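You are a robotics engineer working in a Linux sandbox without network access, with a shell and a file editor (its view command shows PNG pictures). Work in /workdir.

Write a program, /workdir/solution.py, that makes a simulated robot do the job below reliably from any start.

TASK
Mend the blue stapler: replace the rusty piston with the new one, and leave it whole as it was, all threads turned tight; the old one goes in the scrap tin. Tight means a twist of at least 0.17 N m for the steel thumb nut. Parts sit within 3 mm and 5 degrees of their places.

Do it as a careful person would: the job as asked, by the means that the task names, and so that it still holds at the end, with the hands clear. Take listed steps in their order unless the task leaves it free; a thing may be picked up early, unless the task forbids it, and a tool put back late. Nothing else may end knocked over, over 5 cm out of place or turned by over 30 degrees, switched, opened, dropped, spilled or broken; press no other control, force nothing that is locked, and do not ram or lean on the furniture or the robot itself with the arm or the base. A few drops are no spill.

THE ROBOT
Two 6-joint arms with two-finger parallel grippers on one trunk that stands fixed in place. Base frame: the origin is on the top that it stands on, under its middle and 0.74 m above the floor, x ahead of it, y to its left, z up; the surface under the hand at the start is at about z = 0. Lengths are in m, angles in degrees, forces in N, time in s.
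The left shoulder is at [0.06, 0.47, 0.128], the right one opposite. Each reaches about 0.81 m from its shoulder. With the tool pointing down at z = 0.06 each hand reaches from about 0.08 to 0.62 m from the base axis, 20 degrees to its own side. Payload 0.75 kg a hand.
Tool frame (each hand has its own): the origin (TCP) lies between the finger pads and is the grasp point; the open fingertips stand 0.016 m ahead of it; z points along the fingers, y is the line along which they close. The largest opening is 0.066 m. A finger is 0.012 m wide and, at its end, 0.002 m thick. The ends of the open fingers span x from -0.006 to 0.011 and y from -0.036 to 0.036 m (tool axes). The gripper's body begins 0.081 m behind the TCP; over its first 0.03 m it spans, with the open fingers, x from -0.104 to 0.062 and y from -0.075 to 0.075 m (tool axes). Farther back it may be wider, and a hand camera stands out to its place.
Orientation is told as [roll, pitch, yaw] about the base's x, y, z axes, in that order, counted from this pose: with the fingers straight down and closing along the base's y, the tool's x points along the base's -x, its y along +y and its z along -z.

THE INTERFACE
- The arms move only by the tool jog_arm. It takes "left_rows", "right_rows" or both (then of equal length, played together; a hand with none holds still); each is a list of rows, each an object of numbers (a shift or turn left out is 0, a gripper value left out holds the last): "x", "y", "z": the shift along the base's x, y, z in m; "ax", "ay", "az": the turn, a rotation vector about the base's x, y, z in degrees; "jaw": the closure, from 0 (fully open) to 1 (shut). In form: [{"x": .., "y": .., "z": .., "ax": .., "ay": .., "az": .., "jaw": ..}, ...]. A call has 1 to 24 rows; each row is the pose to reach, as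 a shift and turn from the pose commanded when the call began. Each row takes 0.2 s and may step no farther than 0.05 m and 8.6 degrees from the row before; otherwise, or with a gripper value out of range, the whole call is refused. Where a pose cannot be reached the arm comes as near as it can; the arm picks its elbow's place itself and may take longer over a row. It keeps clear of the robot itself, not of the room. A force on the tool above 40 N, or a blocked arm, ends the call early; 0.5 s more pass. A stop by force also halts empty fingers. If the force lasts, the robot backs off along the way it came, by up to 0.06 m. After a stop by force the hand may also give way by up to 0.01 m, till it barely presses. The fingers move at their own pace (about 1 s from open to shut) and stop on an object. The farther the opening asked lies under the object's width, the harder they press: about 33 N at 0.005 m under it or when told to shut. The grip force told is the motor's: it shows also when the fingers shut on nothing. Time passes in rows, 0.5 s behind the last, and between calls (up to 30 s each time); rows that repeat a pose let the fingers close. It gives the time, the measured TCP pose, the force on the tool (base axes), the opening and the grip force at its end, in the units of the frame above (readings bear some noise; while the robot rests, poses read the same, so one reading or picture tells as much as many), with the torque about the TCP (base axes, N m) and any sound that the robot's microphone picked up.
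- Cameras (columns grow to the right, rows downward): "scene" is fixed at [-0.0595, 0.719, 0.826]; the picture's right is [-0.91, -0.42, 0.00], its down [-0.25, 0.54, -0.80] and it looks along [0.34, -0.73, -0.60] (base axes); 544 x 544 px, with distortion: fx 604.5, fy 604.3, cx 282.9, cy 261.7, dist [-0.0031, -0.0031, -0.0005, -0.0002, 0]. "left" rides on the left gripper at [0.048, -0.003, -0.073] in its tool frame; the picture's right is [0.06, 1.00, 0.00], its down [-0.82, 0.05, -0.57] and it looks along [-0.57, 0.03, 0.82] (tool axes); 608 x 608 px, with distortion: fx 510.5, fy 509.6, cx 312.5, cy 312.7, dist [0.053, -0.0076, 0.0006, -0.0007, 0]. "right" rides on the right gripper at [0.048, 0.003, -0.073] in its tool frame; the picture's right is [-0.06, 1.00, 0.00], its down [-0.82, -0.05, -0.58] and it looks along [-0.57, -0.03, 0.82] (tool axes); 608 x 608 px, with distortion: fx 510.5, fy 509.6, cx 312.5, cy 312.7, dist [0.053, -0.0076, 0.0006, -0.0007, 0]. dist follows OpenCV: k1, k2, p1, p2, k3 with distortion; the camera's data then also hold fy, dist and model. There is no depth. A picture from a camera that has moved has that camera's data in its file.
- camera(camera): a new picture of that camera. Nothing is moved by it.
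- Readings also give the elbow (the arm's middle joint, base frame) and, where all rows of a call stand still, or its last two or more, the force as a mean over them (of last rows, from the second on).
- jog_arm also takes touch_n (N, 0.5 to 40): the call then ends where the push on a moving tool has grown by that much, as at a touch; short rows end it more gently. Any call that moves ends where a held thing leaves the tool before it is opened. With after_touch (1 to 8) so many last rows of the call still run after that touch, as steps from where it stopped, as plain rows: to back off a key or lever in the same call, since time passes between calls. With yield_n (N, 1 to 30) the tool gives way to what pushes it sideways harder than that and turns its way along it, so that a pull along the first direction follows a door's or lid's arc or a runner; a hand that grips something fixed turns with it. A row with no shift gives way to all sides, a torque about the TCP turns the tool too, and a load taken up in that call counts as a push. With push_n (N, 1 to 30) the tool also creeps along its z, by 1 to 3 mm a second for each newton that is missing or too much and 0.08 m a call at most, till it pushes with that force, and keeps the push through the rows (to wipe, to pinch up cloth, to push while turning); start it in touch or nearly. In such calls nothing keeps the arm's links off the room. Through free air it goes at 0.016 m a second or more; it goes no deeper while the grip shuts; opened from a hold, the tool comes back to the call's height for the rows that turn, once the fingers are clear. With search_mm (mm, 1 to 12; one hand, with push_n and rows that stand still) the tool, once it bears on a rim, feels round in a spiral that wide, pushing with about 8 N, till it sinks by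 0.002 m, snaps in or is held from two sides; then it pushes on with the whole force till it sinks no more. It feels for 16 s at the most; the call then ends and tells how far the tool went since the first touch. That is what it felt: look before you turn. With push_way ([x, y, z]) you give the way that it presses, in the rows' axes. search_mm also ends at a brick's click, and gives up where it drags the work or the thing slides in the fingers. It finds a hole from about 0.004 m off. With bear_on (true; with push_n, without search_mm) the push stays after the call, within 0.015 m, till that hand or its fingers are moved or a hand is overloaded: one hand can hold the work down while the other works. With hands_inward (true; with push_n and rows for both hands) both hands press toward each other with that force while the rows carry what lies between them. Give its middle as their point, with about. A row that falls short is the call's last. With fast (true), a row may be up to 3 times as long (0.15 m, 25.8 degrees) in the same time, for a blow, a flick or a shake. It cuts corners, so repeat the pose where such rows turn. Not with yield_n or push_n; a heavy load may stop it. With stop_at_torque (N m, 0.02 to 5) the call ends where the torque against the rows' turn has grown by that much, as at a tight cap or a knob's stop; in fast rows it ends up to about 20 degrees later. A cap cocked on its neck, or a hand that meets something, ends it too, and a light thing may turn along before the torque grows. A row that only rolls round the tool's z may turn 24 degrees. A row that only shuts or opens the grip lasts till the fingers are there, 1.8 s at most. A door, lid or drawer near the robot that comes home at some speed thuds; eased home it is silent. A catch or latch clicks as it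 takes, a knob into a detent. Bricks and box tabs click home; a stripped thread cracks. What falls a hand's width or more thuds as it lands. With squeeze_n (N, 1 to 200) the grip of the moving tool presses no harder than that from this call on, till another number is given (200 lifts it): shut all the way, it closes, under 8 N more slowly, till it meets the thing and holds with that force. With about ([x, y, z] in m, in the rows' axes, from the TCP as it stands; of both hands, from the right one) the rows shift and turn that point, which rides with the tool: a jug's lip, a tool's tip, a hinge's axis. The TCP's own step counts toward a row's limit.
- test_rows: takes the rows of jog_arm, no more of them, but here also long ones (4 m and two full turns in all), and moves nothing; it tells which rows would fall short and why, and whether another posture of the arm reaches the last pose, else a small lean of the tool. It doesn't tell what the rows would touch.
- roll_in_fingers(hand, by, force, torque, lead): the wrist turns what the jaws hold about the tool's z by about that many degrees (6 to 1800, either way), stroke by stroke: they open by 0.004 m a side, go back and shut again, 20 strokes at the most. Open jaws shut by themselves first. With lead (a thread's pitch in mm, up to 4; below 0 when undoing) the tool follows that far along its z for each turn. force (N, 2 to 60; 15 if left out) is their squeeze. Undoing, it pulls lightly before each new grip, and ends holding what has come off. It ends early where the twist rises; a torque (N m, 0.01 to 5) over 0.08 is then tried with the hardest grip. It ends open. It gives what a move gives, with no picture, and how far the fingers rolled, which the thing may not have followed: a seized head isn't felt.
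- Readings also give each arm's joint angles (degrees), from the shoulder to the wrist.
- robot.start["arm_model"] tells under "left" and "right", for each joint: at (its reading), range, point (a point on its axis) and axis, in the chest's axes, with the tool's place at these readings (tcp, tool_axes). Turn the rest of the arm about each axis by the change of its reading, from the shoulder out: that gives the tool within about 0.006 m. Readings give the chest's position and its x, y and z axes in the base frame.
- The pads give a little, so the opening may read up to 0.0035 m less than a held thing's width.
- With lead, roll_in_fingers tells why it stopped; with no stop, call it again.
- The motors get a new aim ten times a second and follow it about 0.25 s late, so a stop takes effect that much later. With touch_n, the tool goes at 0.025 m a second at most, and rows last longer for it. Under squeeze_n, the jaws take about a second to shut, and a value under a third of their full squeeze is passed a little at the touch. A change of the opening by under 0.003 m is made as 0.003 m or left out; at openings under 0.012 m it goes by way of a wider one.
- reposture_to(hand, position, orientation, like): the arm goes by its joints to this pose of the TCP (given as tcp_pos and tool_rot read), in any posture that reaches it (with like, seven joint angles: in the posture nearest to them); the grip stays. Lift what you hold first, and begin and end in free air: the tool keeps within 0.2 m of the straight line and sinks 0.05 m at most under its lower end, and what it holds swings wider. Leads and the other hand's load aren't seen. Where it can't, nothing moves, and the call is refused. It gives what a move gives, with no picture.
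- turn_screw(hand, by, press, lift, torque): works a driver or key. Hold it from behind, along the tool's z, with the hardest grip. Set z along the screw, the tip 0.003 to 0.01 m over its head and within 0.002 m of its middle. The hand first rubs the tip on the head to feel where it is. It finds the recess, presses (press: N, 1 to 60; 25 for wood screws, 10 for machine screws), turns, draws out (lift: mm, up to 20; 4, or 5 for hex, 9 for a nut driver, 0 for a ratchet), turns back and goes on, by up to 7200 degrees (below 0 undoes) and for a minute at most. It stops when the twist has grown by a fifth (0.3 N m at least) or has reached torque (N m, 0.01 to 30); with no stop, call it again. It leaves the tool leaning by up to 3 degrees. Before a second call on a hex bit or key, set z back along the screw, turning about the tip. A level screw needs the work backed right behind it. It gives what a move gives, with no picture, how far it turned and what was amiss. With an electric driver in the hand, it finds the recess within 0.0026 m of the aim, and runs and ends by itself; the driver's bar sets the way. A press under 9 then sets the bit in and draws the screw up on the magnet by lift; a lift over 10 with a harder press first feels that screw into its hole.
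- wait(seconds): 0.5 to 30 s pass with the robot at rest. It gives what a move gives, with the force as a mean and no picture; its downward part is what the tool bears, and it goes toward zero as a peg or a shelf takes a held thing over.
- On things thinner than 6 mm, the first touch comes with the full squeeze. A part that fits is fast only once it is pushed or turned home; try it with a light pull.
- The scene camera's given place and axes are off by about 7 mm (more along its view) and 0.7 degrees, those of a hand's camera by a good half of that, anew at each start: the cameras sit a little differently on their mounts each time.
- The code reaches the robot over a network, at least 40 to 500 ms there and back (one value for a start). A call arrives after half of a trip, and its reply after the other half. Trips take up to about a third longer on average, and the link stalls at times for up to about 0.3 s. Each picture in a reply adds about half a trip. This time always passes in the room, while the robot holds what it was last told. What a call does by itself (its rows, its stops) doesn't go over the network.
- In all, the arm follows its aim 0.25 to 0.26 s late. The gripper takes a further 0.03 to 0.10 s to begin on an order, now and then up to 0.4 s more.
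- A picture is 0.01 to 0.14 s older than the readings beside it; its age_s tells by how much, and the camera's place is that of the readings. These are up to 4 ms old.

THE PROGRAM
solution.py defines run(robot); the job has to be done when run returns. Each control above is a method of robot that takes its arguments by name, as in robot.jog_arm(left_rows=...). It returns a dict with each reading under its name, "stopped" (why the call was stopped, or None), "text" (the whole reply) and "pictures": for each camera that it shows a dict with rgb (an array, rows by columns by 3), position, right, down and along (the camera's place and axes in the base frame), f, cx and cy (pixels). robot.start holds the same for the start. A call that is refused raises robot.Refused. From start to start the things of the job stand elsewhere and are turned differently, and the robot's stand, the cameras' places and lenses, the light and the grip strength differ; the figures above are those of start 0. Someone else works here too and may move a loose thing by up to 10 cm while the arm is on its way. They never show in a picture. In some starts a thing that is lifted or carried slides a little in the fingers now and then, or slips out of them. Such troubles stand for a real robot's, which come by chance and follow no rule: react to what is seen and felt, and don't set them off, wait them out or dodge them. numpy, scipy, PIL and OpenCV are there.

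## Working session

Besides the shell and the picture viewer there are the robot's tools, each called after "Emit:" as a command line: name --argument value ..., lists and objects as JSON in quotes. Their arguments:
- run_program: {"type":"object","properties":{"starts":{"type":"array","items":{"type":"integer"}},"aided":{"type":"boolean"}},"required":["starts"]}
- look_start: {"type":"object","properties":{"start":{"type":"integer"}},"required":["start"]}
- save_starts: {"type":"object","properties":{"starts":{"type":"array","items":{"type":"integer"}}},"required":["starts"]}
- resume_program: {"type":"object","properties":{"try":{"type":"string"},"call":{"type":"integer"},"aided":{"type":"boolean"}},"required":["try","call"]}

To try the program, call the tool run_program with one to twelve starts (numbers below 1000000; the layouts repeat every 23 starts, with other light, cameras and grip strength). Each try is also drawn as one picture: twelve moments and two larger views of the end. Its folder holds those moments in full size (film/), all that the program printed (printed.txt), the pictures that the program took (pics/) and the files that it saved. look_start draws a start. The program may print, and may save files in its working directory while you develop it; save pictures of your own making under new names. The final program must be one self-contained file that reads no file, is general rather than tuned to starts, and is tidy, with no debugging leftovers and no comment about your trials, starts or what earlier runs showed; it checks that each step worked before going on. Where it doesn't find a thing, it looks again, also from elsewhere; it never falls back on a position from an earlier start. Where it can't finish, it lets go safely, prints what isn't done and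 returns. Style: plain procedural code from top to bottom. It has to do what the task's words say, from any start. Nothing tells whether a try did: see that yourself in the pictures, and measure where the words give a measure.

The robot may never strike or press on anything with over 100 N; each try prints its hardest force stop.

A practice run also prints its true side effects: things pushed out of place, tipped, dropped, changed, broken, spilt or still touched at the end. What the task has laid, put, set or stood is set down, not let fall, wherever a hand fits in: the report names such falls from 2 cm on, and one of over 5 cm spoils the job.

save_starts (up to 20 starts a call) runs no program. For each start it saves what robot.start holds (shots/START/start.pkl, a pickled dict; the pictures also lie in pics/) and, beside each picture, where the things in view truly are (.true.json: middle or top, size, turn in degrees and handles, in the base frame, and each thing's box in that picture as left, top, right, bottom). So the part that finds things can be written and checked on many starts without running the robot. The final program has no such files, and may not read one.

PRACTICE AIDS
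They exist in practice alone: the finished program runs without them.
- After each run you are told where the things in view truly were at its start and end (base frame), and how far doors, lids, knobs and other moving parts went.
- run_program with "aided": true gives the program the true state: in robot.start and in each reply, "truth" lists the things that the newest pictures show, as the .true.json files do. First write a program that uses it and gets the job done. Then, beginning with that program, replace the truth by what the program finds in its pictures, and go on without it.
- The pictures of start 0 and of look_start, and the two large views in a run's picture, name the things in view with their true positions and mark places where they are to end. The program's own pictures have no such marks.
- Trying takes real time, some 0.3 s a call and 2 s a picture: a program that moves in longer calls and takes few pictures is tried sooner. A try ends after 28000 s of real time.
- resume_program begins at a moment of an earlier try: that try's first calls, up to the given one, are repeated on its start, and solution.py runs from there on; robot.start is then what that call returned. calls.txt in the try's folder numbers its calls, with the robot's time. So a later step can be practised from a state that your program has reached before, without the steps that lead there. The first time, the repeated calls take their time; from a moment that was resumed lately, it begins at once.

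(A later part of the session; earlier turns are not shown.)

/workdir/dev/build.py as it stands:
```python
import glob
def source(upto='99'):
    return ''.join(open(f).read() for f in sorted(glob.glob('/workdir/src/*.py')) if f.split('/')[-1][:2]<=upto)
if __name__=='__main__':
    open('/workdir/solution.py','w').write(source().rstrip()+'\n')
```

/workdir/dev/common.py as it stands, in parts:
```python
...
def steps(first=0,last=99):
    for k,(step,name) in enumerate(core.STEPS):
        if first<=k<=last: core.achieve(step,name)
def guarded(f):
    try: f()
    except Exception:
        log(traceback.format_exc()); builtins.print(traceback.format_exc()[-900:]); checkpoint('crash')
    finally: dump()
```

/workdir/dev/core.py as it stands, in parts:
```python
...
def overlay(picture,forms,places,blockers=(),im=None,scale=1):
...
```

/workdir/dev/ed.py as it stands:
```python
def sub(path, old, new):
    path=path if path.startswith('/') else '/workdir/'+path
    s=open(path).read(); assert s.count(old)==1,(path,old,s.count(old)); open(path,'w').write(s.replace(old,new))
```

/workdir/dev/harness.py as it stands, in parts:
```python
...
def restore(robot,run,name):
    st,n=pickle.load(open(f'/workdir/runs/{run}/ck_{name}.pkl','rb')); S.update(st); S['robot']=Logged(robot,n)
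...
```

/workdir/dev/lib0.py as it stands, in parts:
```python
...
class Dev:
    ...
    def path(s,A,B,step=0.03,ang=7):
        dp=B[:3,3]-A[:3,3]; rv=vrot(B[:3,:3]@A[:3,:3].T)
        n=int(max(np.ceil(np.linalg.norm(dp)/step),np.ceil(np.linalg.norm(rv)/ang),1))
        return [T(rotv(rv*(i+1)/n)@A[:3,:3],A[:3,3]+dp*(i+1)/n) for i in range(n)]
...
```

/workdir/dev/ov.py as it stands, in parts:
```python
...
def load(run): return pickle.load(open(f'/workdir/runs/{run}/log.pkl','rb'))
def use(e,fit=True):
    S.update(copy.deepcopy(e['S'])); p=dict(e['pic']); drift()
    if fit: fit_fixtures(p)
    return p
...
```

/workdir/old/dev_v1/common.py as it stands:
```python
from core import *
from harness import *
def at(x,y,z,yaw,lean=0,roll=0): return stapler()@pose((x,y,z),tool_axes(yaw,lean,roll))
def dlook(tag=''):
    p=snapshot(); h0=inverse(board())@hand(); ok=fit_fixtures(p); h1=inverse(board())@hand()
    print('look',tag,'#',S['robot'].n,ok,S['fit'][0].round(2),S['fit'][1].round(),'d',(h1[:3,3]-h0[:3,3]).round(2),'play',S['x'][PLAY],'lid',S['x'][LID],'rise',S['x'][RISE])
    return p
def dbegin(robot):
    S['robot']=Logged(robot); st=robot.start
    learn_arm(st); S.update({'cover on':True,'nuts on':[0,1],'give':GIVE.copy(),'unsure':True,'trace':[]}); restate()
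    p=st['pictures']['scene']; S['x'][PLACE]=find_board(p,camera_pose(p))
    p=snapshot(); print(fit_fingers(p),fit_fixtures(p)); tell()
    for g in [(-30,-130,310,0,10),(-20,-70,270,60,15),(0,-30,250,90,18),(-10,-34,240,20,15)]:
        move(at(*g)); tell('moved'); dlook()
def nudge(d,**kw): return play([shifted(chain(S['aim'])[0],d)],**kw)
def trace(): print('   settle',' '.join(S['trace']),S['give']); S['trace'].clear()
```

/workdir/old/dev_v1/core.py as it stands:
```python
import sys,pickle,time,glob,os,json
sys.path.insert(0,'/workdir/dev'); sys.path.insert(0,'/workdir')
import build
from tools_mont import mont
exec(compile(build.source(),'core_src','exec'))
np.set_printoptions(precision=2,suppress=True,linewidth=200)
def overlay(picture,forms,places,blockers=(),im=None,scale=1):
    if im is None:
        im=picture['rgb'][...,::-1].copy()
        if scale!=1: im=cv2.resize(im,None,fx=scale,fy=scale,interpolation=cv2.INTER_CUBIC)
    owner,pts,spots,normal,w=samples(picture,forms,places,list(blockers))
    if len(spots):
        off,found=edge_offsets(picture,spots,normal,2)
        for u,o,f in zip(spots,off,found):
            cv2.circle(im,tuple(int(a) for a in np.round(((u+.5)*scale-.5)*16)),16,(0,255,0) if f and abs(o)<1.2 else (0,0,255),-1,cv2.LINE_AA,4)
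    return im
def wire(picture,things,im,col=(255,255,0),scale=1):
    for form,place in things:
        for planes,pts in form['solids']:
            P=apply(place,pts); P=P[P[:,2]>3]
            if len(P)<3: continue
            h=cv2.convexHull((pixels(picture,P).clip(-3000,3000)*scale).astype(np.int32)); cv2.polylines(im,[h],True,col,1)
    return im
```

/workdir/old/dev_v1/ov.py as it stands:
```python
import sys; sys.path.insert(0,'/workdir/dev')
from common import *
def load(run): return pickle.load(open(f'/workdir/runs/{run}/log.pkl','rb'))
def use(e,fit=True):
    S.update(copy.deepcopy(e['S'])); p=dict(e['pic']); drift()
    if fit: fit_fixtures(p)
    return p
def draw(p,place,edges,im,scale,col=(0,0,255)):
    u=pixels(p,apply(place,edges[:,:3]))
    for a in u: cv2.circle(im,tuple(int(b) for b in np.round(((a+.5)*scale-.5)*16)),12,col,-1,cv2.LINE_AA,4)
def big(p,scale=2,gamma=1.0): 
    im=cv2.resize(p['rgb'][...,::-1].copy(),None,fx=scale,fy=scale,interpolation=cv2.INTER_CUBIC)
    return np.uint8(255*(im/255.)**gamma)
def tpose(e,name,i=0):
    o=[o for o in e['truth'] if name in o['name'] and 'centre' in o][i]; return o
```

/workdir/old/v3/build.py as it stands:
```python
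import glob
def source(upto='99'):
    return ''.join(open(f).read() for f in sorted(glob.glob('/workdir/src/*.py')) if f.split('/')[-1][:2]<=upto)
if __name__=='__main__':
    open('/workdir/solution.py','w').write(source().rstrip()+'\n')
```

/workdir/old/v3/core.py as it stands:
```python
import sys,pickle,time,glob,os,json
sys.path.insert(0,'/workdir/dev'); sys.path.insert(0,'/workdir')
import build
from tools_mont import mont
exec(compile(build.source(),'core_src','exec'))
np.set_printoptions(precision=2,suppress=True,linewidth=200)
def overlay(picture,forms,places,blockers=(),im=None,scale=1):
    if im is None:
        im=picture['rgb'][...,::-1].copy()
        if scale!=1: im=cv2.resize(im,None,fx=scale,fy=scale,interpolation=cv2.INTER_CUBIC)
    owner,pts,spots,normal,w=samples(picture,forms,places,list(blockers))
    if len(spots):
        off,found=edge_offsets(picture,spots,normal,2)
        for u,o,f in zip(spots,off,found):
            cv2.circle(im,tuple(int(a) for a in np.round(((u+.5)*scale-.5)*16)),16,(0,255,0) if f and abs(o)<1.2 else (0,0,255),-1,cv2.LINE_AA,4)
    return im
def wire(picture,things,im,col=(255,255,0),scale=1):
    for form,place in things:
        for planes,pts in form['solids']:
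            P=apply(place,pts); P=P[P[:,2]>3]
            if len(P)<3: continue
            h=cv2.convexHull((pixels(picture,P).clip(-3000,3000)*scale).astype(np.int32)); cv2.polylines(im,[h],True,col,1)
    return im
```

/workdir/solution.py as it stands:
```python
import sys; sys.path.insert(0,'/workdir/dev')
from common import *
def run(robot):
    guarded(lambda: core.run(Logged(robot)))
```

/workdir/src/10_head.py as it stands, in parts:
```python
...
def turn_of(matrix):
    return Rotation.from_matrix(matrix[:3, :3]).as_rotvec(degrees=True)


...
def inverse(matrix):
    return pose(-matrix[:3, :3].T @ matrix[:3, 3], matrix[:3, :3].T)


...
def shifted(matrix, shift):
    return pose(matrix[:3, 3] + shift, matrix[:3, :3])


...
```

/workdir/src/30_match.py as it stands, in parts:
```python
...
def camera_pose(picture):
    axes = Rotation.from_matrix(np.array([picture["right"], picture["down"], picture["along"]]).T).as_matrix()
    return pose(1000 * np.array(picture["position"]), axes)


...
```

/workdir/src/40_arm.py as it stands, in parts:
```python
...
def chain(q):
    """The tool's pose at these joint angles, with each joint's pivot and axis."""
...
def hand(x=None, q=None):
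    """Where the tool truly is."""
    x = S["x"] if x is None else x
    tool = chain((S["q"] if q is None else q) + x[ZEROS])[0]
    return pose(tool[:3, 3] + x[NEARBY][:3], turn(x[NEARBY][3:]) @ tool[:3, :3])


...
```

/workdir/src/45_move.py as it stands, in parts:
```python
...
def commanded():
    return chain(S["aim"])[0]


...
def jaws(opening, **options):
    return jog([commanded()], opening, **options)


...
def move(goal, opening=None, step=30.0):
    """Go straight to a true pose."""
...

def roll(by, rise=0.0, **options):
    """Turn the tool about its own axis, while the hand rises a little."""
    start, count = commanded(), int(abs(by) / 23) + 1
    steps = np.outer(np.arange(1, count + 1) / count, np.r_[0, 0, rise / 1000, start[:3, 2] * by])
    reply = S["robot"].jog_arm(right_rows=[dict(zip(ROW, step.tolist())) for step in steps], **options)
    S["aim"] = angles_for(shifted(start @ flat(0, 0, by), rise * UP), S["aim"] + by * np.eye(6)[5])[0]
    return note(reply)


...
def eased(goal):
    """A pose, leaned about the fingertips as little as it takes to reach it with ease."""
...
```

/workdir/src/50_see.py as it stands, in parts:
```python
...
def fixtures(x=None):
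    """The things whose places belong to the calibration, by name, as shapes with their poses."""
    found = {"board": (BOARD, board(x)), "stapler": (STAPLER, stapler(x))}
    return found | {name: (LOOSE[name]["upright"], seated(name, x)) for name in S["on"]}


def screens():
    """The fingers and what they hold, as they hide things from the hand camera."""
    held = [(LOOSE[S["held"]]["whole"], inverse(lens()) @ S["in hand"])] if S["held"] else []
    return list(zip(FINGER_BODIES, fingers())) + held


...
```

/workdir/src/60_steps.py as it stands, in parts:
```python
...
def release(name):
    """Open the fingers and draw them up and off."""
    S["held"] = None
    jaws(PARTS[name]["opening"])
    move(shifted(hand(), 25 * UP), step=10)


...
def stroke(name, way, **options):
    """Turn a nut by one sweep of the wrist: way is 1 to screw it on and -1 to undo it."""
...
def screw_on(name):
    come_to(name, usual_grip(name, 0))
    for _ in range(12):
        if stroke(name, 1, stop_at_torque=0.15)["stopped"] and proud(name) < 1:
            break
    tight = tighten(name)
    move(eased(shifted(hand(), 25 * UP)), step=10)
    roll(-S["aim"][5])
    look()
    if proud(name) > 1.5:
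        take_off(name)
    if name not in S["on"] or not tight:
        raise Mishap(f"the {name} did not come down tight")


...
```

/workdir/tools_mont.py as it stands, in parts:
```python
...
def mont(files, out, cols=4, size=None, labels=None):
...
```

```bash
cd /workdir; sed -n 472,520p runs/031_start114/trace.txt | cut -c1-200; echo ...; tail -32 runs/031_start114/trace.txt | cut -c1-200; cat dev/ov.py | head -60; cat tools_mont.py
```

```text
#517 t690    settled in 0 err [-0.5 -0.6 -0.2] give [ 0.1 -2.1  0.2 -0.  -0.3  0.1]
#518 t692    shut far nut 17  tips [ -0.9  33.4 186. ] lean [2.6 4.2] w 24.2 F [2.2, 4.6, 6.8]
   ! 519 jog_arm 693.3 ['stopped in row 3 (right hand): the torque grew by the amount asked; the commanded pose is now the measured one']
#519 t693    roll 330 q6 -147.0 lead 0.00 twist -0.02 tips [ -2.6  33.1 186. ] lean [2.4 4. ] w 23.9 F [-2.4, -5.0, -0.1]
#519 t693    > tighten far nut
#524 t698     fit board:1.00/38 stapl:0.62/8 cover:0.76/51 farn:0.98/53 OK play [2.3 1.  0.4] proud -0.3 -0.5 -0.0 0.4
#525 t699     settled in 1 err [-0.5  0.5  1.8] give [ 0.  -1.7  0.  -0.  -0.2  0. ]
#526 t700     shut far nut 200  tips [  0.1  34.2 187.8] lean [3.  5.1] w 23.6 F [3.8, 4.2, 6.1]
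#527 t701     roll 3 q6 -17.7 lead 0.46 twist 0.07 tips [  0.1  34.2 187.8] lean [3.1 5. ] w 23.6 F [4.8, 8.0, 11.1]
#528 t702     roll 3 q6 -14.6 lead 0.34 twist 0.12 tips [  0.2  34.2 187.8] lean [3.2 5.1] w 23.6 F [0.2, -2.6, -0.2]
#529 t703     roll 3 q6 -12.1 lead 0.86 twist 0.15 tips [  0.2  34.2 187.7] lean [3.2 5.1] w 23.6 F [2.1, 1.7, 3.1]
#530 t703     roll 3 q6 -9.2 lead 0.89 twist 0.19 tips [  0.1  34.2 187.7] lean [3.1 5.1] w 23.6 F [1.7, 0.7, 2.9]
#531 t704     roll 3 q6 -6.4 lead 1.11 twist 0.21 tips [  0.1  34.1 187.6] lean [3.1 5.1] w 23.6 F [1.8, 1.1, 2.0]
#532 t705     roll 3 q6 -3.6 lead 1.31 twist 0.25 tips [  0.   34.  187.6] lean [3.1 5. ] w 23.6 F [2.2, -0.3, 2.2]
#536 t708     fit board:1.00/33 stapl:1.00/6 cover:0.77/52 farn:0.98/52 OK play [2.2 1.  0.4] proud -0.3 -0.5 -0.0 0.4
#536 t708     settled in 0 err [-1.3 -0.4  1.7] give [ 0.  -1.7  0.  -0.  -0.2  0. ]
#537 t709     shut far nut 200  tips [ -0.4  33.1 187.6] lean [3.  4.7] w 23.9 F [-0.4, -1.9, 0.9]
#538 t710     roll 3 q6 -17.0 lead 0.51 twist 0.10 tips [ -0.5  33.3 187.6] lean [3.  4.8] w 23.6 F [-0.8, -2.7, 0.4]
#539 t711     roll 3 q6 -14.6 lead 1.11 twist 0.22 tips [ -0.6  33.  187.6] lean [3.  4.7] w 23.6 F [-0.7, -3.9, -0.2]
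#540 t712     roll 3 q6 -11.8 lead 1.32 twist 0.25 tips [ -0.6  33.  187.6] lean [3.  4.7] w 23.6 F [1.4, -0.4, 1.5]
#541 t713     roll 3 q6 -8.9 lead 1.36 twist 0.27 tips [ -0.6  33.  187.5] lean [2.9 4.7] w 23.6 F [1.6, 0.5, 2.5]
#542 t713     roll 3 q6 -6.0 lead 1.46 twist 0.30 tips [ -0.7  33.  187.5] lean [2.9 4.7] w 23.6 F [1.0, 1.0, 2.6]
#543 t714     roll 3 q6 -3.2 lead 1.67 twist 0.36 tips [ -0.7  33.  187.5] lean [2.9 4.7] w 23.6 F [1.3, 1.2, 3.0]
#544 t715    < tighten far nut True tips [ -0.5  33.3 183. ] lean [2.8 4.5] w 34.4 F [3.1, 6.2, 3.7]
#548 t718    fit board:1.00/45 stapl:1.00/6 cover:0.80/63 farn:1.00/47 OK play [2.2 1.1 0.3] proud -0.3 -0.5 -0.0 0.4
#548 t718   < screw_on far nut  tips [ -0.5  33.9 208.4] lean [2.9 4.7] w 34.4 F [0.3, 3.1, 3.1]
CHECKPOINT n548 548
#548 t718  > achieve put_on near nut
#548 t718   > set_in_order near nut
#548 t718   < set_in_order near nut  tips [ -0.5  33.9 208.4] lean [2.9 4.7] w 34.4 F [0.3, 3.1, 3.1]
#548 t718   > come_to near nut 
#553 t725    fit board:0.92/38 stapl:1.00/10 OK play [2.1 1.  0.2] proud -0.3 -0.5 -0.0 0.3
#553 t725    still near nut True [-0.  -0.1  0.   0.  -0.  -0. ] 1.00/44 board [-119.2 -118.4   12.1] tilt 0 axis -108 base-mid [ 200. -148.   19.]
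      T humb nut [321   5 188] y-14.0 t0; humb nut [ 201 -149   19] y87.0 t0;
#556 t728    fit board:1.00/18 stapl:1.00/1 FAILED play [2.1 1.  0.2] proud -0.3 -0.5 -0.0 0.3
#556 t728    still near nut True [-0.5  0.5  0.   0.  -0.  -0. ] 1.00/54 board [-119.6 -117.9   12.1] tilt 0 axis -117 base-mid [ 200. -148.   19.]
      T humb nut [321   5 188] y-14.0 t0; humb nut [ 201 -149   19] y87.0 t0;
#559 t731    settled in 3 err [0.2 0.1 0. ] give [-0.  -1.1 -0.1  0.  -0.  -0. ]
#559 t731   < come_to near nut   tips [-121.9 -116.9   16.6] lean [0.1 0.5] w 34.4 F [0.0, 0.8, -0.2]
#559 t731   > lift near nut
#560 t733    shut near nut 20  tips [-121.7 -116.7   16.8] lean [0.1 0.5] w 24.2 F [0.0, -0.6, 0.2]
#561 t735    moved foot [-122.4 -120.2   31.2] tilt [-0.  -0.1] yaw -0.2 w 24.2 F [-0.3, 0.1, -3.4]
#563 t736    fit board:0.92/24 stapl:1.00/7 OK play [2.1 1.  0.2] proud -0.3 -0.5 -0.0 0.3
#563 t736    held near nut [ 0.2 -0.3 -0.2  0.1  0.  -0. ] 0.99/55 foot [-121.7 -120.2   31.6] tilt [-0.1 -0.2] yaw -0.1 w 24.2 F [0.2, 0.5, -4.9]
      T humb nut [321   5 188] y-14.0 t0; humb nut [ 201 -150   39] y87.0 t0;
#563 t736   < lift near nut  foot [-121.7 -120.2   31.6] tilt [-0.1 -0.2] yaw -0.1 w 24.2 F [0.2, 0.5, -4.9]
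#563 t736   > put_in near nut
#568 t742    fit board:0.87/54 stapl:0.73/36 cover:0.80/57 OK play [1.7 1.4 0.1] proud -0.3 -0.5 0.0 0.4
#568 t742    held near nut [ 0.2 -0.  -0.3  0.1  0.  -0. ] 1.00/55 foot [ -0.5 -33.1 205. ] tilt [0.2 0.3] yaw -32.5 w 24.2 F [4.5, 7.2, 3.4]
...
#650 t858     fit board:1.00/52 stapl:0.89/36 cover:0.53/47 farn:1.00/33 near:1.00/54 OK play [ 1.1  1.5 -0.4] proud -0.3 -0.5 -0.0 0.2 0.4
#650 t858     settled in 0 err [-0.7 -0.6  0.8] give [-0.1 -1.5 -0.2  0.1 -0.1 -0. ]
#651 t860     shut near nut 200  tips [ -0.5 -35.4 186.5] lean [-0.3 -0.1] w 23.9 F [-1.2, -1.9, 1.5]
#652 t860     roll 3 q6 -18.2 lead 1.32 twist 0.29 tips [ -0.4 -35.4 186.5] lean [-0.3 -0.1] w 23.9 F [-0.2, -1.9, -0.8]
#653 t861     roll 3 q6 -15.0 lead 1.11 twist 0.25 tips [ -0.4 -35.4 186.4] lean [-0.3 -0.1] w 23.9 F [3.0, 2.1, 4.4]
#654 t862     roll 3 q6 -11.9 lead 0.93 twist 0.22 tips [ -0.6 -35.4 186.4] lean [-0.4 -0.1] w 23.9 F [-1.2, -4.1, -0.1]
#655 t863     roll 3 q6 -9.1 lead 1.15 twist 0.19 tips [ -0.6 -35.3 186.5] lean [-0.4  0. ] w 23.6 F [-1.0, -2.8, -0.2]
#656 t863     roll 3 q6 -5.9 lead 1.00 twist 0.21 tips [ -0.9 -35.8 186.5] lean [-0.4 -0.2] w 23.6 F [-0.9, -3.6, -0.1]
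#657 t864     roll 3 q6 -3.4 lead 1.43 twist 0.33 tips [ -0.7 -35.3 186.5] lean [-0.4 -0. ] w 23.2 F [1.6, 2.3, 7.5]
#661 t867     fit board:1.00/51 stapl:0.91/35 cover:0.58/46 farn:1.00/33 near:1.00/54 OK play [ 1.1  1.5 -0.4] proud -0.3 -0.5 -0.0 0.2 0.5
#661 t867     settled in 0 err [-1.  -0.5  0.9] give [-0.1 -1.5 -0.2  0.1 -0.1 -0. ]
#662 t869     shut near nut 200  tips [ -0.8 -35.3 187.1] lean [-0.5 -0. ] w 23.9 F [-1.6, -2.6, 0.2]
#663 t870     roll 3 q6 -18.2 lead 1.51 twist 0.31 tips [ -0.8 -35.3 187.1] lean [-0.5 -0. ] w 23.9 F [0.8, -1.1, 0.5]
#664 t870     roll 3 q6 -15.1 lead 1.40 twist 0.27 tips [ -0.8 -35.2 187.1] lean [-0.5 -0.1] w 23.9 F [-0.1, -0.9, 0.1]
#665 t871     roll 3 q6 -12.0 lead 1.32 twist 0.22 tips [ -0.8 -35.2 187. ] lean [-0.5 -0. ] w 23.9 F [0.1, -0.8, 1.4]
#666 t872     roll 3 q6 -8.7 lead 1.04 twist 0.15 tips [ -1.  -35.2 187.1] lean [-0.6 -0. ] w 23.6 F [-1.6, -2.1, 0.8]
#667 t873     roll 3 q6 -5.6 lead 0.93 twist 0.24 tips [ -1.2 -35.5 187.1] lean [-0.7 -0.1] w 23.6 F [-1.8, -3.2, -0.1]
#668 t873     roll 3 q6 -3.0 lead 1.29 twist 0.26 tips [ -0.9 -35.1 187.1] lean [-0.5 -0.1] w 23.2 F [1.8, 2.1, 6.0]
#672 t876     fit board:1.00/52 stapl:0.91/35 cover:0.54/46 farn:1.00/33 near:1.00/54 OK play [ 1.1  1.5 -0.4] proud -0.3 -0.5 -0.0 0.1 0.5
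#672 t876     settled in 0 err [-0.7  0.   0.9] give [-0.1 -1.5 -0.2  0.1 -0.1 -0. ]
#673 t878     shut near nut 200  tips [ -0.5 -34.9 186.8] lean [-0.6  0.1] w 23.6 F [-1.7, -3.1, 0.6]
#674 t878     roll 3 q6 -18.3 lead 1.40 twist 0.33 tips [ -0.5 -34.8 186.7] lean [-0.6  0.1] w 23.9 F [-1.3, -2.8, -0.2]
#675 t879     roll 3 q6 -15.3 lead 1.42 twist 0.29 tips [ -0.6 -34.8 186.7] lean [-0.6  0.1] w 23.9 F [1.1, 0.8, 2.0]
#676 t880    < tighten near nut True tips [ -1.  -34.6 184.1] lean [-0.7  0.1] w 33.8 F [2.4, 4.0, 2.6]
#680 t884    fit board:1.00/67 stapl:0.87/38 cover:0.89/62 farn:1.00/2 near:1.00/47 OK play [ 1.1  1.6 -0.4] proud -0.3 -0.5 -0.0 0.1 0.4
#680 t884   < screw_on near nut  tips [ -1.8 -34.9 209.9] lean [-0.8  0.4] w 33.8 F [-2.9, -5.3, -2.2]
CHECKPOINT n680 680
#680 t884  > achieve withdraw hand
#680 t884   > let_go 
#681 t885   < let_go   tips [ -1.6 -34.9 210.2] lean [-0.8  0.4] w 45.9 F [-1.1, -2.6, -0.2]
CHECKPOINT n683 683
#683 t888  The stapler is mended.
import sys; sys.path.insert(0,'/workdir/dev')
from core import *
import copy
def load(run): return pickle.load(open(f'/workdir/runs/{run}/log.pkl','rb'))
def use(e,fit=True):
    S.update(copy.deepcopy(e['S'])); p=dict(e['pic']); drift()
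    if fit: fit_fixtures(p)
    return p
def draw(p,place,edges,im,scale,col=(0,0,255)):
    u=pixels(p,apply(place,edges[:,:3]))
    for a in u: cv2.circle(im,tuple(int(b) for b in np.round(((a+.5)*scale-.5)*16)),12,col,-1,cv2.LINE_AA,4)
def big(p,scale=2,gamma=1.0): 
    im=cv2.resize(p['rgb'][...,::-1].copy(),None,fx=scale,fy=scale,interpolation=cv2.INTER_CUBIC)
    return np.uint8(255*(im/255.)**gamma)
def tpose(e,name,i=0):
    o=[o for o in e['truth'] if name in o['name'] and 'centre' in o][i]; return o
import sys, cv2, numpy as np
def mont(files, out, cols=4, size=None, labels=None):
    ims=[]
    for i,f in enumerate(files):
        im=cv2.imread(f) if isinstance(f,str) else f.copy()
        if size: im=cv2.resize(im,(size,size),interpolation=cv2.INTER_AREA if size<im.shape[0] else cv2.INTER_CUBIC)
        lab=labels[i] if labels else (f[-28:] if isinstance(f,str) else str(i))
        cv2.putText(im,lab,(4,14),0,0.45,(0,255,255),1)
        ims.append(im)
    h=max(i.shape[0] for i in ims); w=max(i.shape[1] for i in ims)
    rows=(len(ims)+cols-1)//cols
    M=np.zeros((rows*h,cols*w,3),np.uint8)
    for i,im in enumerate(ims):
        M[i//cols*h:i//cols*h+im.shape[0], i%cols*w:i%cols*w+im.shape[1]]=im
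    cv2.imwrite(out,M)
if __name__=='__main__':
    mont(sys.argv[4:],sys.argv[1],int(sys.argv[2]),int(sys.argv[3]) or None)
```

```bash
cd /workdir; cat > tmp/a.py <<'E'
import sys; sys.path.insert(0,'/workdir/dev')
from ov import *
def shot(run,n,fit=False):
    e=[e for e in load(run) if e['n']==n][0]
    p=use(e,fit)
    fx=fixtures()
    im=overlay(p,[f for f,_ in fx.values()],[eye()@pl for _,pl in fx.values()],screens())
    print(n,p.get('age_s'),e['r']['clock'])
    return im
if __name__=='__main__':
    ims=[shot('031_start113',379),shot('031_start113',384),shot('031_start114',448,True),shot('031_start114',517,True)]
    mont(ims,'tmp/a.png',2,None)
E
python3 tmp/a.py; grep -h -A1 "torque grew" runs/02[256]*/trace.txt runs/031*/trace.txt | grep "roll" | cut -c1-120 | head -60
```

```text
379 0.035 559.0
384 0.05 564.5
448 0.103 625.3
517 0.093 690.2
#452 t672    roll 330 q6 153.4 lead 0.00 twist -0.07 tips [ -0.1  33.2 182.9] lean [1.2 1.9] w 24.1 F [-0.1, -1.8, 0.0]
#602 t883    roll 330 q6 49.6 lead 0.00 twist -0.11 tips [ -7.1 -35.4 185.4] lean [-1.3 -0.8] w 23.5 F [-6.7, -8.3, -1.8
#453 t633    roll 330 q6 105.0 lead 0.00 twist 0.00 tips [ -4.   39.2 184.8] lean [1.7 3.9] w 23.2 F [-1.0, 3.4, -0.2]
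#519 t693    roll 330 q6 -147.0 lead 0.00 twist -0.02 tips [ -2.6  33.1 186. ] lean [2.4 4. ] w 23.9 F [-2.4, -5.0, -0.1
#630 t840    roll 330 q6 152.7 lead 0.00 twist -0.08 tips [ -0.4 -35.6 187.4] lean [-0.3 -0.1] w 23.9 F [0.5, -0.6, -0.1grep: runs/02[256]*/trace.txt: No such file or directory
```

View /workdir/tmp/a.png

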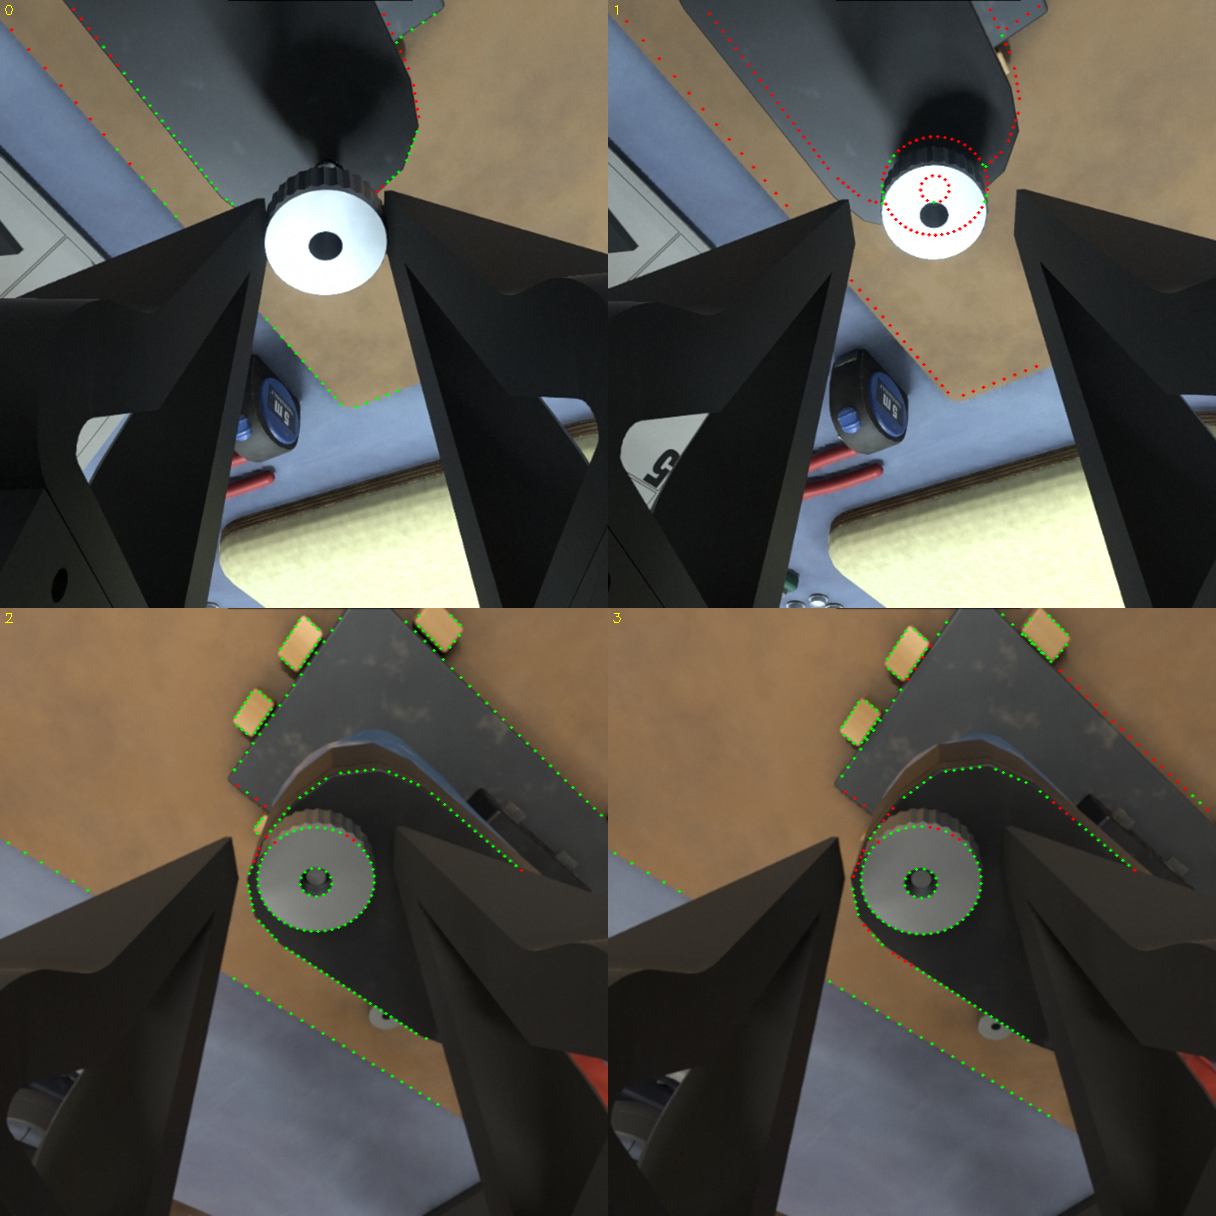

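```bash
cd /workdir; ls runs | tr '\n' ' '; ls runs/026_start101; du -sh runs; df -h /workdir | tail -1
```

```text
003_start0 004_start0 004_start13 005_start1 006_start2 007_start0 008_start0 008_start13 008_start5 009_start0 010_start0 011_start0 012_start0 012_start5 012_start7 013_start0 014_start0 015_start0 015_start13 016_start13 017_start0 018_start0 019_start0 020_start0 021_start0 022_start0 023_start0 024_start13 024_start5 025_start13 025_start5 026_start101 026_start102 026_start103 026_start104 026_start105 026_start106 026_start107 026_start108 026_start109 026_start110 026_start111 026_start112 027_start101 028_start101 029_start101 030_start101 031_start113 031_start114 calls.pkl
calls.txt
ck_begin.pkl
ck_s0.pkl
ck_s1.pkl
ck_s2.pkl
ck_s3.pkl
ck_s4.pkl
ck_s5.pkl
ck_s6.pkl
ck_s7.pkl
ck_s8.pkl
ck_s9.pkl
film
film.png
log.pkl
pics
printed.txt
solution.py
3.3G	runs
/dev/vda        252G  4.9G   77G   7% /
```

```bash
cd /workdir; cat > tmp/b.py <<'E'
import sys; sys.path.insert(0,'/workdir/dev')
from ov import *
for run in ['031_start113','031_start114']:
    L=load(run); out=[]
    for e in L:
        if e['cam']!='right': continue
        S.update(e['S']); d=inverse(chain(S['q'])[0]@S['mount'])@camera_pose(e['pic'])
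        out.append((np.linalg.norm(d[:3,3]),np.linalg.norm(turn_of(d)),e['n']))
    print(run,np.array(sorted(out)[::-1][:5]))
C=pickle.load(open('runs/031_start113/calls.pkl','rb'))
for c in C:
    if 379<=c['n']<=388:
        r=c['r']; print(c['n'],c['name'],r.get('clock'),r.get('right_tcp_pos'),r.get('right_tool_rot'),r.get('right_joint angles'),r.get('right_force'), c['aim'].round(1))
print(C[383]['r'].keys())
E
python3 tmp/b.py
```

```text
031_start113 [[  1.19   0.07 447.  ]
 [  1.09   0.06 284.  ]
 [  1.08   0.06 281.  ]
 [  1.07   0.05 132.  ]
 [  1.07   0.04  43.  ]]
031_start114 [[  0.99   0.22  12.  ]
 [  0.92   0.19 299.  ]
 [  0.88   0.24 269.  ]
 [  0.85   0.24 377.  ]
 [  0.82   0.2  272.  ]]
379 camera None None None None None [ 60.9  41.7  25.3   3.4 106.5  -1.4]
380 jog_arm 561.0 [0.3156, 0.0116, 0.2129] [3.2, -7.0, 62.7] [60.8, 38.6, 0.0, 34.8, 3.5, 99.8, -1.3] [3.0, 5.8, -1.6] [ 60.9  41.7  25.3   3.4 106.5  -1.4]
381 jog_arm 562.1 [0.3148, 0.0106, 0.213] [3.2, -6.6, 62.7] [60.8, 38.6, 0.0, 34.8, 3.5, 100.1, -1.3] [1.9, 2.2, 0.8] [ 60.8  36.7  34.8   3.5 100.2  -1.3]
382 jog_arm 563.4 [0.3163, 0.0103, 0.2342] [2.7, -6.3, 63.5] [60.8, 46.1, 0.0, 16.3, 3.3, 111.4, -1.5] [-1.9, -3.3, -0.4] [ 60.8  36.7  34.8   3.5 100.2  -1.3]
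383 wait 564.5 [0.3167, 0.0107, 0.2347] [2.7, -6.4, 63.5] [60.8, 46.5, 0.0, 15.4, 3.3, 111.9, -1.5] [-2.6, -3.4, -1.6] [ 60.9  47.4  11.6   3.4 113.8  -1.4]
384 camera None None None None None [ 60.9  47.4  11.6   3.4 113.8  -1.4]
385 jog_arm 566.0 [0.3165, 0.0111, 0.2315] [2.8, -6.1, 63.5] [60.8, 46.2, 0.0, 16.5, 3.3, 111.3, -1.6] [0.9, 1.7, 2.5] [ 60.9  47.4  11.6   3.4 113.8  -1.4]
386 jog_arm 567.2 [0.3138, 0.0094, 0.241] [3.1, -8.9, 63.0] [60.8, 38.7, 0.0, 29.1, 3.6, 103.4, -1.4] [4.5, 7.9, 3.8] [ 60.9  47.4  11.6   3.4 113.8  -1.4]
387 wait 568.3 [0.3138, 0.0088, 0.2402] [3.2, -8.8, 63.0] [60.8, 38.5, 0.0, 29.7, 3.6, 103.2, -1.4] [4.8, 8.6, 4.5] [ 60.7  35.9  29.4   3.7 103.4  -1.4]
388 camera None None None None None [ 60.7  35.9  29.4   3.7 103.4  -1.4]
dict_keys(['stopped', 'text', 'taken', 'truth'])
```

```bash
cd /workdir; cat > tmp/e.py <<'E'
import sys; sys.path.insert(0,'dev')
from ed import sub
sub('src/60_steps.py','''    jaws(PARTS[name]["opening"])
    move(shifted(hand(), 25 * UP), step=10)''','''    jaws(PARTS[name]["opening"])
    move(eased(shifted(hand(), 25 * UP)), step=10)''')
sub('src/45_move.py','''def roll(by, rise=0.0, **options):
    """Turn the tool about its own axis, while the hand rises a little."""
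    start, count = commanded(), int(abs(by) / 23) + 1''','''def roll(by, rise=0.0, step=23.0, **options):
    """Turn the tool about its own axis, while the hand rises a little."""
    start, count = commanded(), int(abs(by) / step) + 1''')
sub('src/60_steps.py','stroke(name, 1, stop_at_torque=0.15)','stroke(name, 1, step=14, stop_at_torque=0.15)')
E
python3 tmp/e.py; python3 dev/build.py; python3 -m pyflakes solution.py 2>&1 | head; wc solution.py
```

```text
python3.13: No module named pyflakes
 1496  8792 65698 solution.py
```

Emit:
run_program --starts '[115,116]'

```text
start 115: the program ran to its end; ended at 920 s after 573 calls; force stops 0; side effects: none; picture: runs/032_start115/film.png
truly, at the start (base frame, m): new piston middle [0.36, -0.289, 0.062], turned -90.0 degrees; stapler head cover middle [0.32, -0.03, 0.169], turned -90.0 degrees; steel thumb nut middle [0.32, 0.004, 0.188], turned -90.0 degrees; steel thumb nut middle [0.32, -0.064, 0.188], turned -90.0 degrees; scrap tin top [0.225, -0.315, 0.016], turned -90.0 degrees; scrap tin middle [0.225, -0.315, 0.025], turned -90.0 degrees; clamped air stapler middle [0.32, -0.099, 0.103], turned -90.0 degrees; seat foam middle [0.48, 0.6, 0.032]; bare seat pad middle [0.48, 0.6, 0.008], turned -94.0 degrees; service board middle [0.3, -0.08, 0.031], turned -90.0 degrees; stapler leaflet middle [0.581, -0.109, 0.133], turned -95.0 degrees; pliers middle [0.571, 0.305, 0.008], turned -2.0 degrees; staple strip middle [0.584, -0.361, 0.009], turned -89.0 degrees
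truly, at the end (base frame, m): stapler head cover middle [0.32, -0.03, 0.169], turned -90.0 degrees; steel thumb nut middle [0.319, 0.004, 0.188], turned 64.0 degrees; steel thumb nut middle [0.319, -0.064, 0.188], turned 30.0 degrees; rusty piston middle [0.226, -0.305, 0.034], turned 123.0 degrees; scrap tin top [0.225, -0.315, 0.016], turned -90.0 degrees; scrap tin middle [0.225, -0.315, 0.025], turned -90.0 degrees; clamped air stapler middle [0.32, -0.099, 0.103], turned -90.0 degrees; seat foam middle [0.48, 0.6, 0.032]; bare seat pad middle [0.48, 0.6, 0.008], turned -94.0 degrees; service board middle [0.3, -0.08, 0.031], turned -90.0 degrees; stapler leaflet middle [0.581, -0.109, 0.133], turned -95.0 degrees; pliers middle [0.571, 0.305, 0.008], turned -2.0 degrees
The stapler is mended.

start 116: the program ran to its end; ended at 937 s after 639 calls; force stops 0; side effects: none; picture: runs/032_start116/film.png
truly, at the start (base frame, m): new piston middle [0.36, -0.289, 0.062], turned -90.0 degrees; stapler head cover middle [0.32, -0.03, 0.169], turned -90.0 degrees; steel thumb nut middle [0.32, 0.004, 0.188], turned -90.0 degrees; steel thumb nut middle [0.32, -0.064, 0.188], turned -90.0 degrees; scrap tin top [0.225, -0.315, 0.016], turned -90.0 degrees; scrap tin middle [0.225, -0.315, 0.025], turned -90.0 degrees; clamped air stapler middle [0.32, -0.099, 0.103], turned -90.0 degrees; seat foam middle [0.48, 0.6, 0.032]; service board middle [0.3, -0.08, 0.031], turned -90.0 degrees; bare seat pad middle [0.48, 0.6, 0.008], turned -94.0 degrees; stapler leaflet middle [0.578, -0.093, 0.133], turned -87.0 degrees
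truly, at the end (base frame, m): stapler head cover middle [0.319, -0.031, 0.169], turned -90.0 degrees; steel thumb nut middle [0.319, 0.003, 0.188], turned 22.0 degrees; steel thumb nut middle [0.319, -0.065, 0.188], turned 104.0 degrees; rusty piston middle [0.225, -0.305, 0.034], turned 55.0 degrees; scrap tin top [0.225, -0.315, 0.016], turned -90.0 degrees; scrap tin middle [0.225, -0.315, 0.025], turned -90.0 degrees; clamped air stapler middle [0.319, -0.1, 0.103], turned -90.0 degrees; seat foam middle [0.48, 0.6, 0.032]; bare seat pad middle [0.48, 0.6, 0.008], turned -94.0 degrees; service board middle [0.3, -0.08, 0.031], turned -90.0 degrees
Mishap: the cover slipped out of the fingers.
Mishap: the near nut slipped out of the fingers.
The stapler is mended.
```

View /workdir/runs/032_start116/film.png

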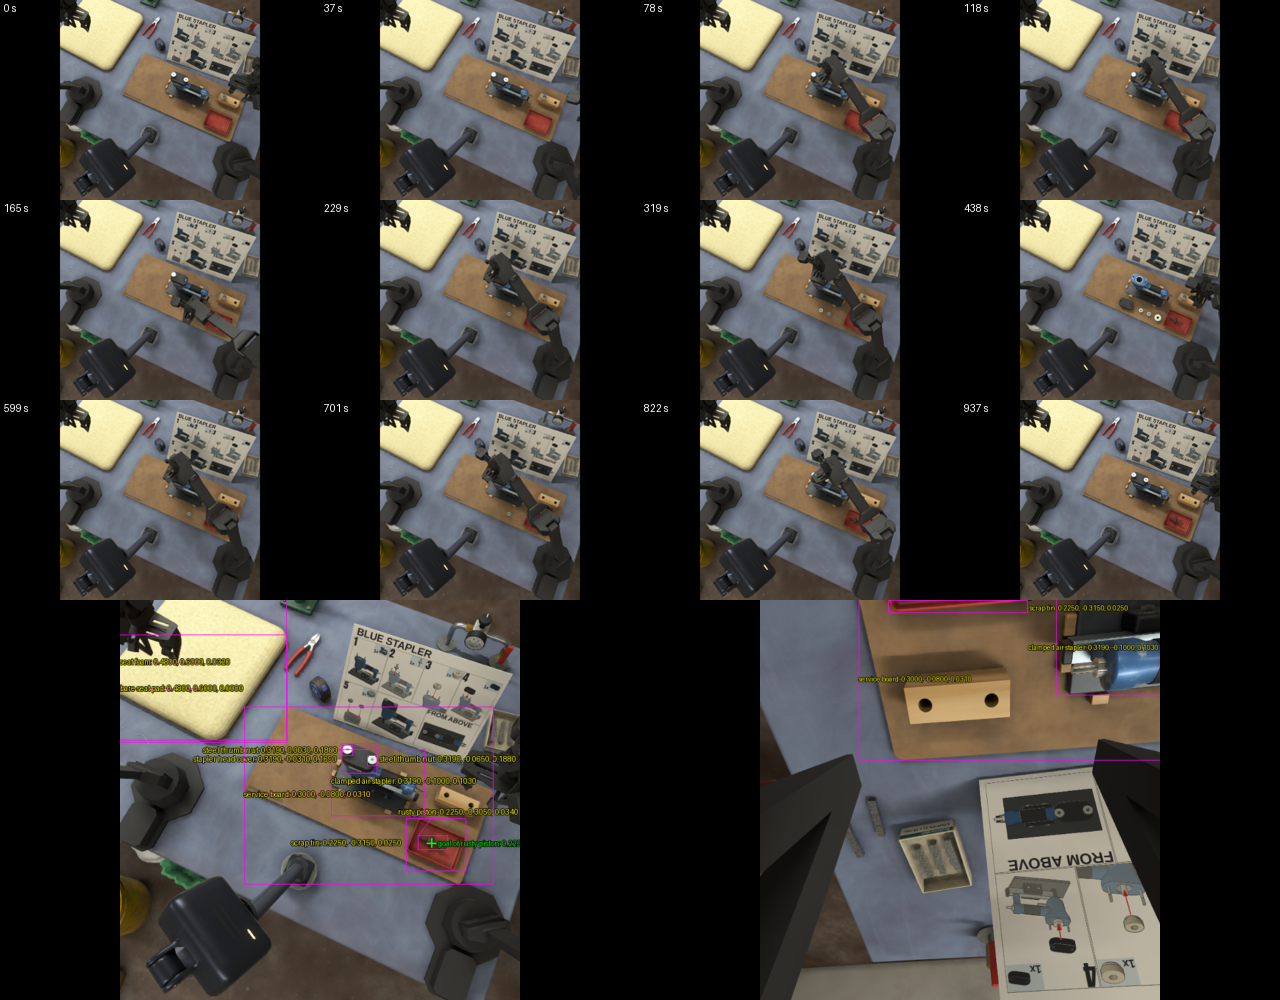

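```bash
cd /workdir; mkdir -p old/v4; cp -r src solution.py old/v4/; ls runs/032_start116 runs/032_start116/film; head -5 runs/032_start116/calls.txt | cut -c1-250; grep -n -i "left the\|thud\|stopp" runs/032_start116/calls.txt | cut -c1-250
```

```text
runs/032_start116:
calls.txt
film
film.png
pics
printed.txt
solution.py

runs/032_start116/film:
00_0s.png
01_37s.png
02_78s.png
03_118s.png
04_165s.png
05_229s.png
06_319s.png
07_438s.png
08_599s.png
09_701s.png
10_822s.png
11_937s.png
1 1.8 s reposture_to
2 2.9 s wait
3 3.0 s camera
4 5.4 s jog_arm
5 6.5 s wait
```

```bash
cd /workdir; ls runs/030_start101; cat runs/030_start101/solution.py | head -60; python3 - <<'E'
import sys; sys.path.insert(0,'/workdir/dev')
from core import *
st,n=pickle.load(open('runs/030_start101/ck_dropped.pkl','rb'))
print(n,st['on'],st['held'],{k:v[:3,3].round() for k,v in st['lying'].items()},st.keys())
E
tail -3 runs/030_start101/calls.txt
```

```text
calls.pkl
calls.txt
ck_crash.pkl
ck_dropped.pkl
ck_n633.pkl
ck_n655.pkl
ck_n681.pkl
ck_n710.pkl
film
film.png
log.pkl
pics
printed.txt
solution.py
trace.txt
import sys; sys.path.insert(0,'/workdir/dev')
from common import *
def view(spot,yaw,height):
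    look_at(np.array(spot,float),yaw,height); say('VIEW',spot,yaw,height); truths('nut','valve','piston','cover')
def drop(name,spot,axes,height):
    def step(name):
        come_to(name,usual_grip(name)); lift(name)
        if name=='old piston': move(eased(shifted(hand(),-70*stapler()[:3,0])))
        travel(holding(board()@pose((*spot,12+height),turn(axes)))); look()
        S['held']=None; jaws(50); pause(1); move(aloft(hand()))
    achieve(step,name)
def run(robot):
    def go():
        restore_log(robot,'028_start101',591); S['seen']=[]
        drop('far nut',(-115,-75),(30,20,0),50)
        drop('valve',(-115,-170),(-40,10,0),50)
        drop('new piston',(-100,110),(-5,5,20),15)
        drop('old piston',(-110,-50),(5,3,0),20)
        checkpoint('dropped')
        for spot,yaw in (((-120,-120,0),90),((-120,-120,0),50),((-100,-20,0),90),((-100,-220,0),50),((-100,100,0),90),((-100,100,0),50),((-100,220,0),90),((60,-290,0),90),((100,-120,0),90),((100,100,0),90),((-220,-120,0),90)):
            view(spot,yaw,240)
        seen={}
        for e in LOG[-11:]:
            for o in e['truth']:
                if 'centre' in o and any(k in o['name'] for k in ('nut','valve','piston')):
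                    p=apply(inverse(board()),1000*np.array(o['centre'])+(6,-4,0)); seen[(o['name'],round(p[0]/10),round(p[1]/10))]=p
        for k,p in seen.items():
            for yaw in (70,30): view(p*(1,1,0),yaw,170 if 'piston' in k[0] else 90)
    guarded(go)
710 [] None {'tin': array([ -95., -285.,   12.]), 'near nut': array([-118., -120.,   12.]), 'cover': array([-120.,   20.,   12.])} dict_keys(['on', 'held', 'lying', 'give', 'unsure', 'rest', 'limits', 'pivots', 'axes', 'tool', 'mount', 'x', 'spread', 'q', 'aim', 'seen from', 'width', 'twist', 'seen', 'in hand'])
762 1061.6 s jog_arm
763 1063.2 s jog_arm
764 1064.8 s wait
```

```bash
cd /workdir; cat > solution.py <<'E'
import sys; sys.path.insert(0,'/workdir/dev')
from common import *
def run(robot):
    def go():
        restore(robot,'030_start101','dropped'); S['unsure']=True
        steps(1,7)
    guarded(go)
E
```

```text
(no output)
```

Emit:
resume_program --try "030_start101" --call 710 --aided true

```text
start 101: the program ran to its end; ended at 1767 s after 282 calls; force stops 0; side effects: none; picture: runs/033_start101/film.png
truly, at the start (base frame, m): new piston middle [0.36, -0.289, 0.062], turned -90.0 degrees; stapler head cover middle [0.32, -0.03, 0.169], turned -90.0 degrees; steel thumb nut middle [0.32, 0.004, 0.188], turned -90.0 degrees; steel thumb nut middle [0.32, -0.064, 0.188], turned -90.0 degrees; scrap tin top [0.225, -0.315, 0.016], turned -90.0 degrees; scrap tin middle [0.225, -0.315, 0.025], turned -90.0 degrees; clamped air stapler middle [0.32, -0.099, 0.103], turned -90.0 degrees; seat foam middle [0.48, 0.6, 0.032]; service board middle [0.3, -0.08, 0.031], turned -90.0 degrees; bare seat pad middle [0.48, 0.6, 0.008], turned -94.0 degrees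; stapler leaflet middle [0.586, -0.12, 0.133], turned -90.0 degrees; staple strip middle [0.57, -0.364, 0.009], turned -88.0 degrees
truly, at the end (base frame, m): new piston middle [0.163, 0.14, 0.03], turned 172.0 degrees; head valve middle [0.32, -0.03, 0.16], turned -99.0 degrees; stapler head cover middle [0.201, -0.01, 0.024], turned 100.0 degrees; steel thumb nut middle [0.227, -0.067, 0.019], turned 117.0 degrees; steel thumb nut middle [0.203, -0.154, 0.019], turned 79.0 degrees; rusty piston middle [0.243, -0.129, 0.03], turned 172.0 degrees; scrap tin top [0.221, -0.316, 0.016], turned -87.0 degrees; clamped air stapler middle [0.321, -0.099, 0.103], turned -90.0 degrees; service board middle [0.3, -0.08, 0.031], turned -90.0 degrees; stapler leaflet middle [0.586, -0.12, 0.133], turned -90.0 degrees; scrap tin middle [0.221, -0.316, 0.025], turned -87.0 degrees; tape measure middle [0.576, 0.166, 0.033], turned -107.0 degrees; seat foam middle [0.48, 0.6, 0.032]; bare seat pad middle [0.48, 0.6, 0.008], turned -94.0 degrees
#855 Giving up: the far nut lies where the hand cannot take it.
#882 Giving up: the old piston lies where the hand cannot take it.
#955 Giving up: the new piston lies where the hand cannot take it.
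```

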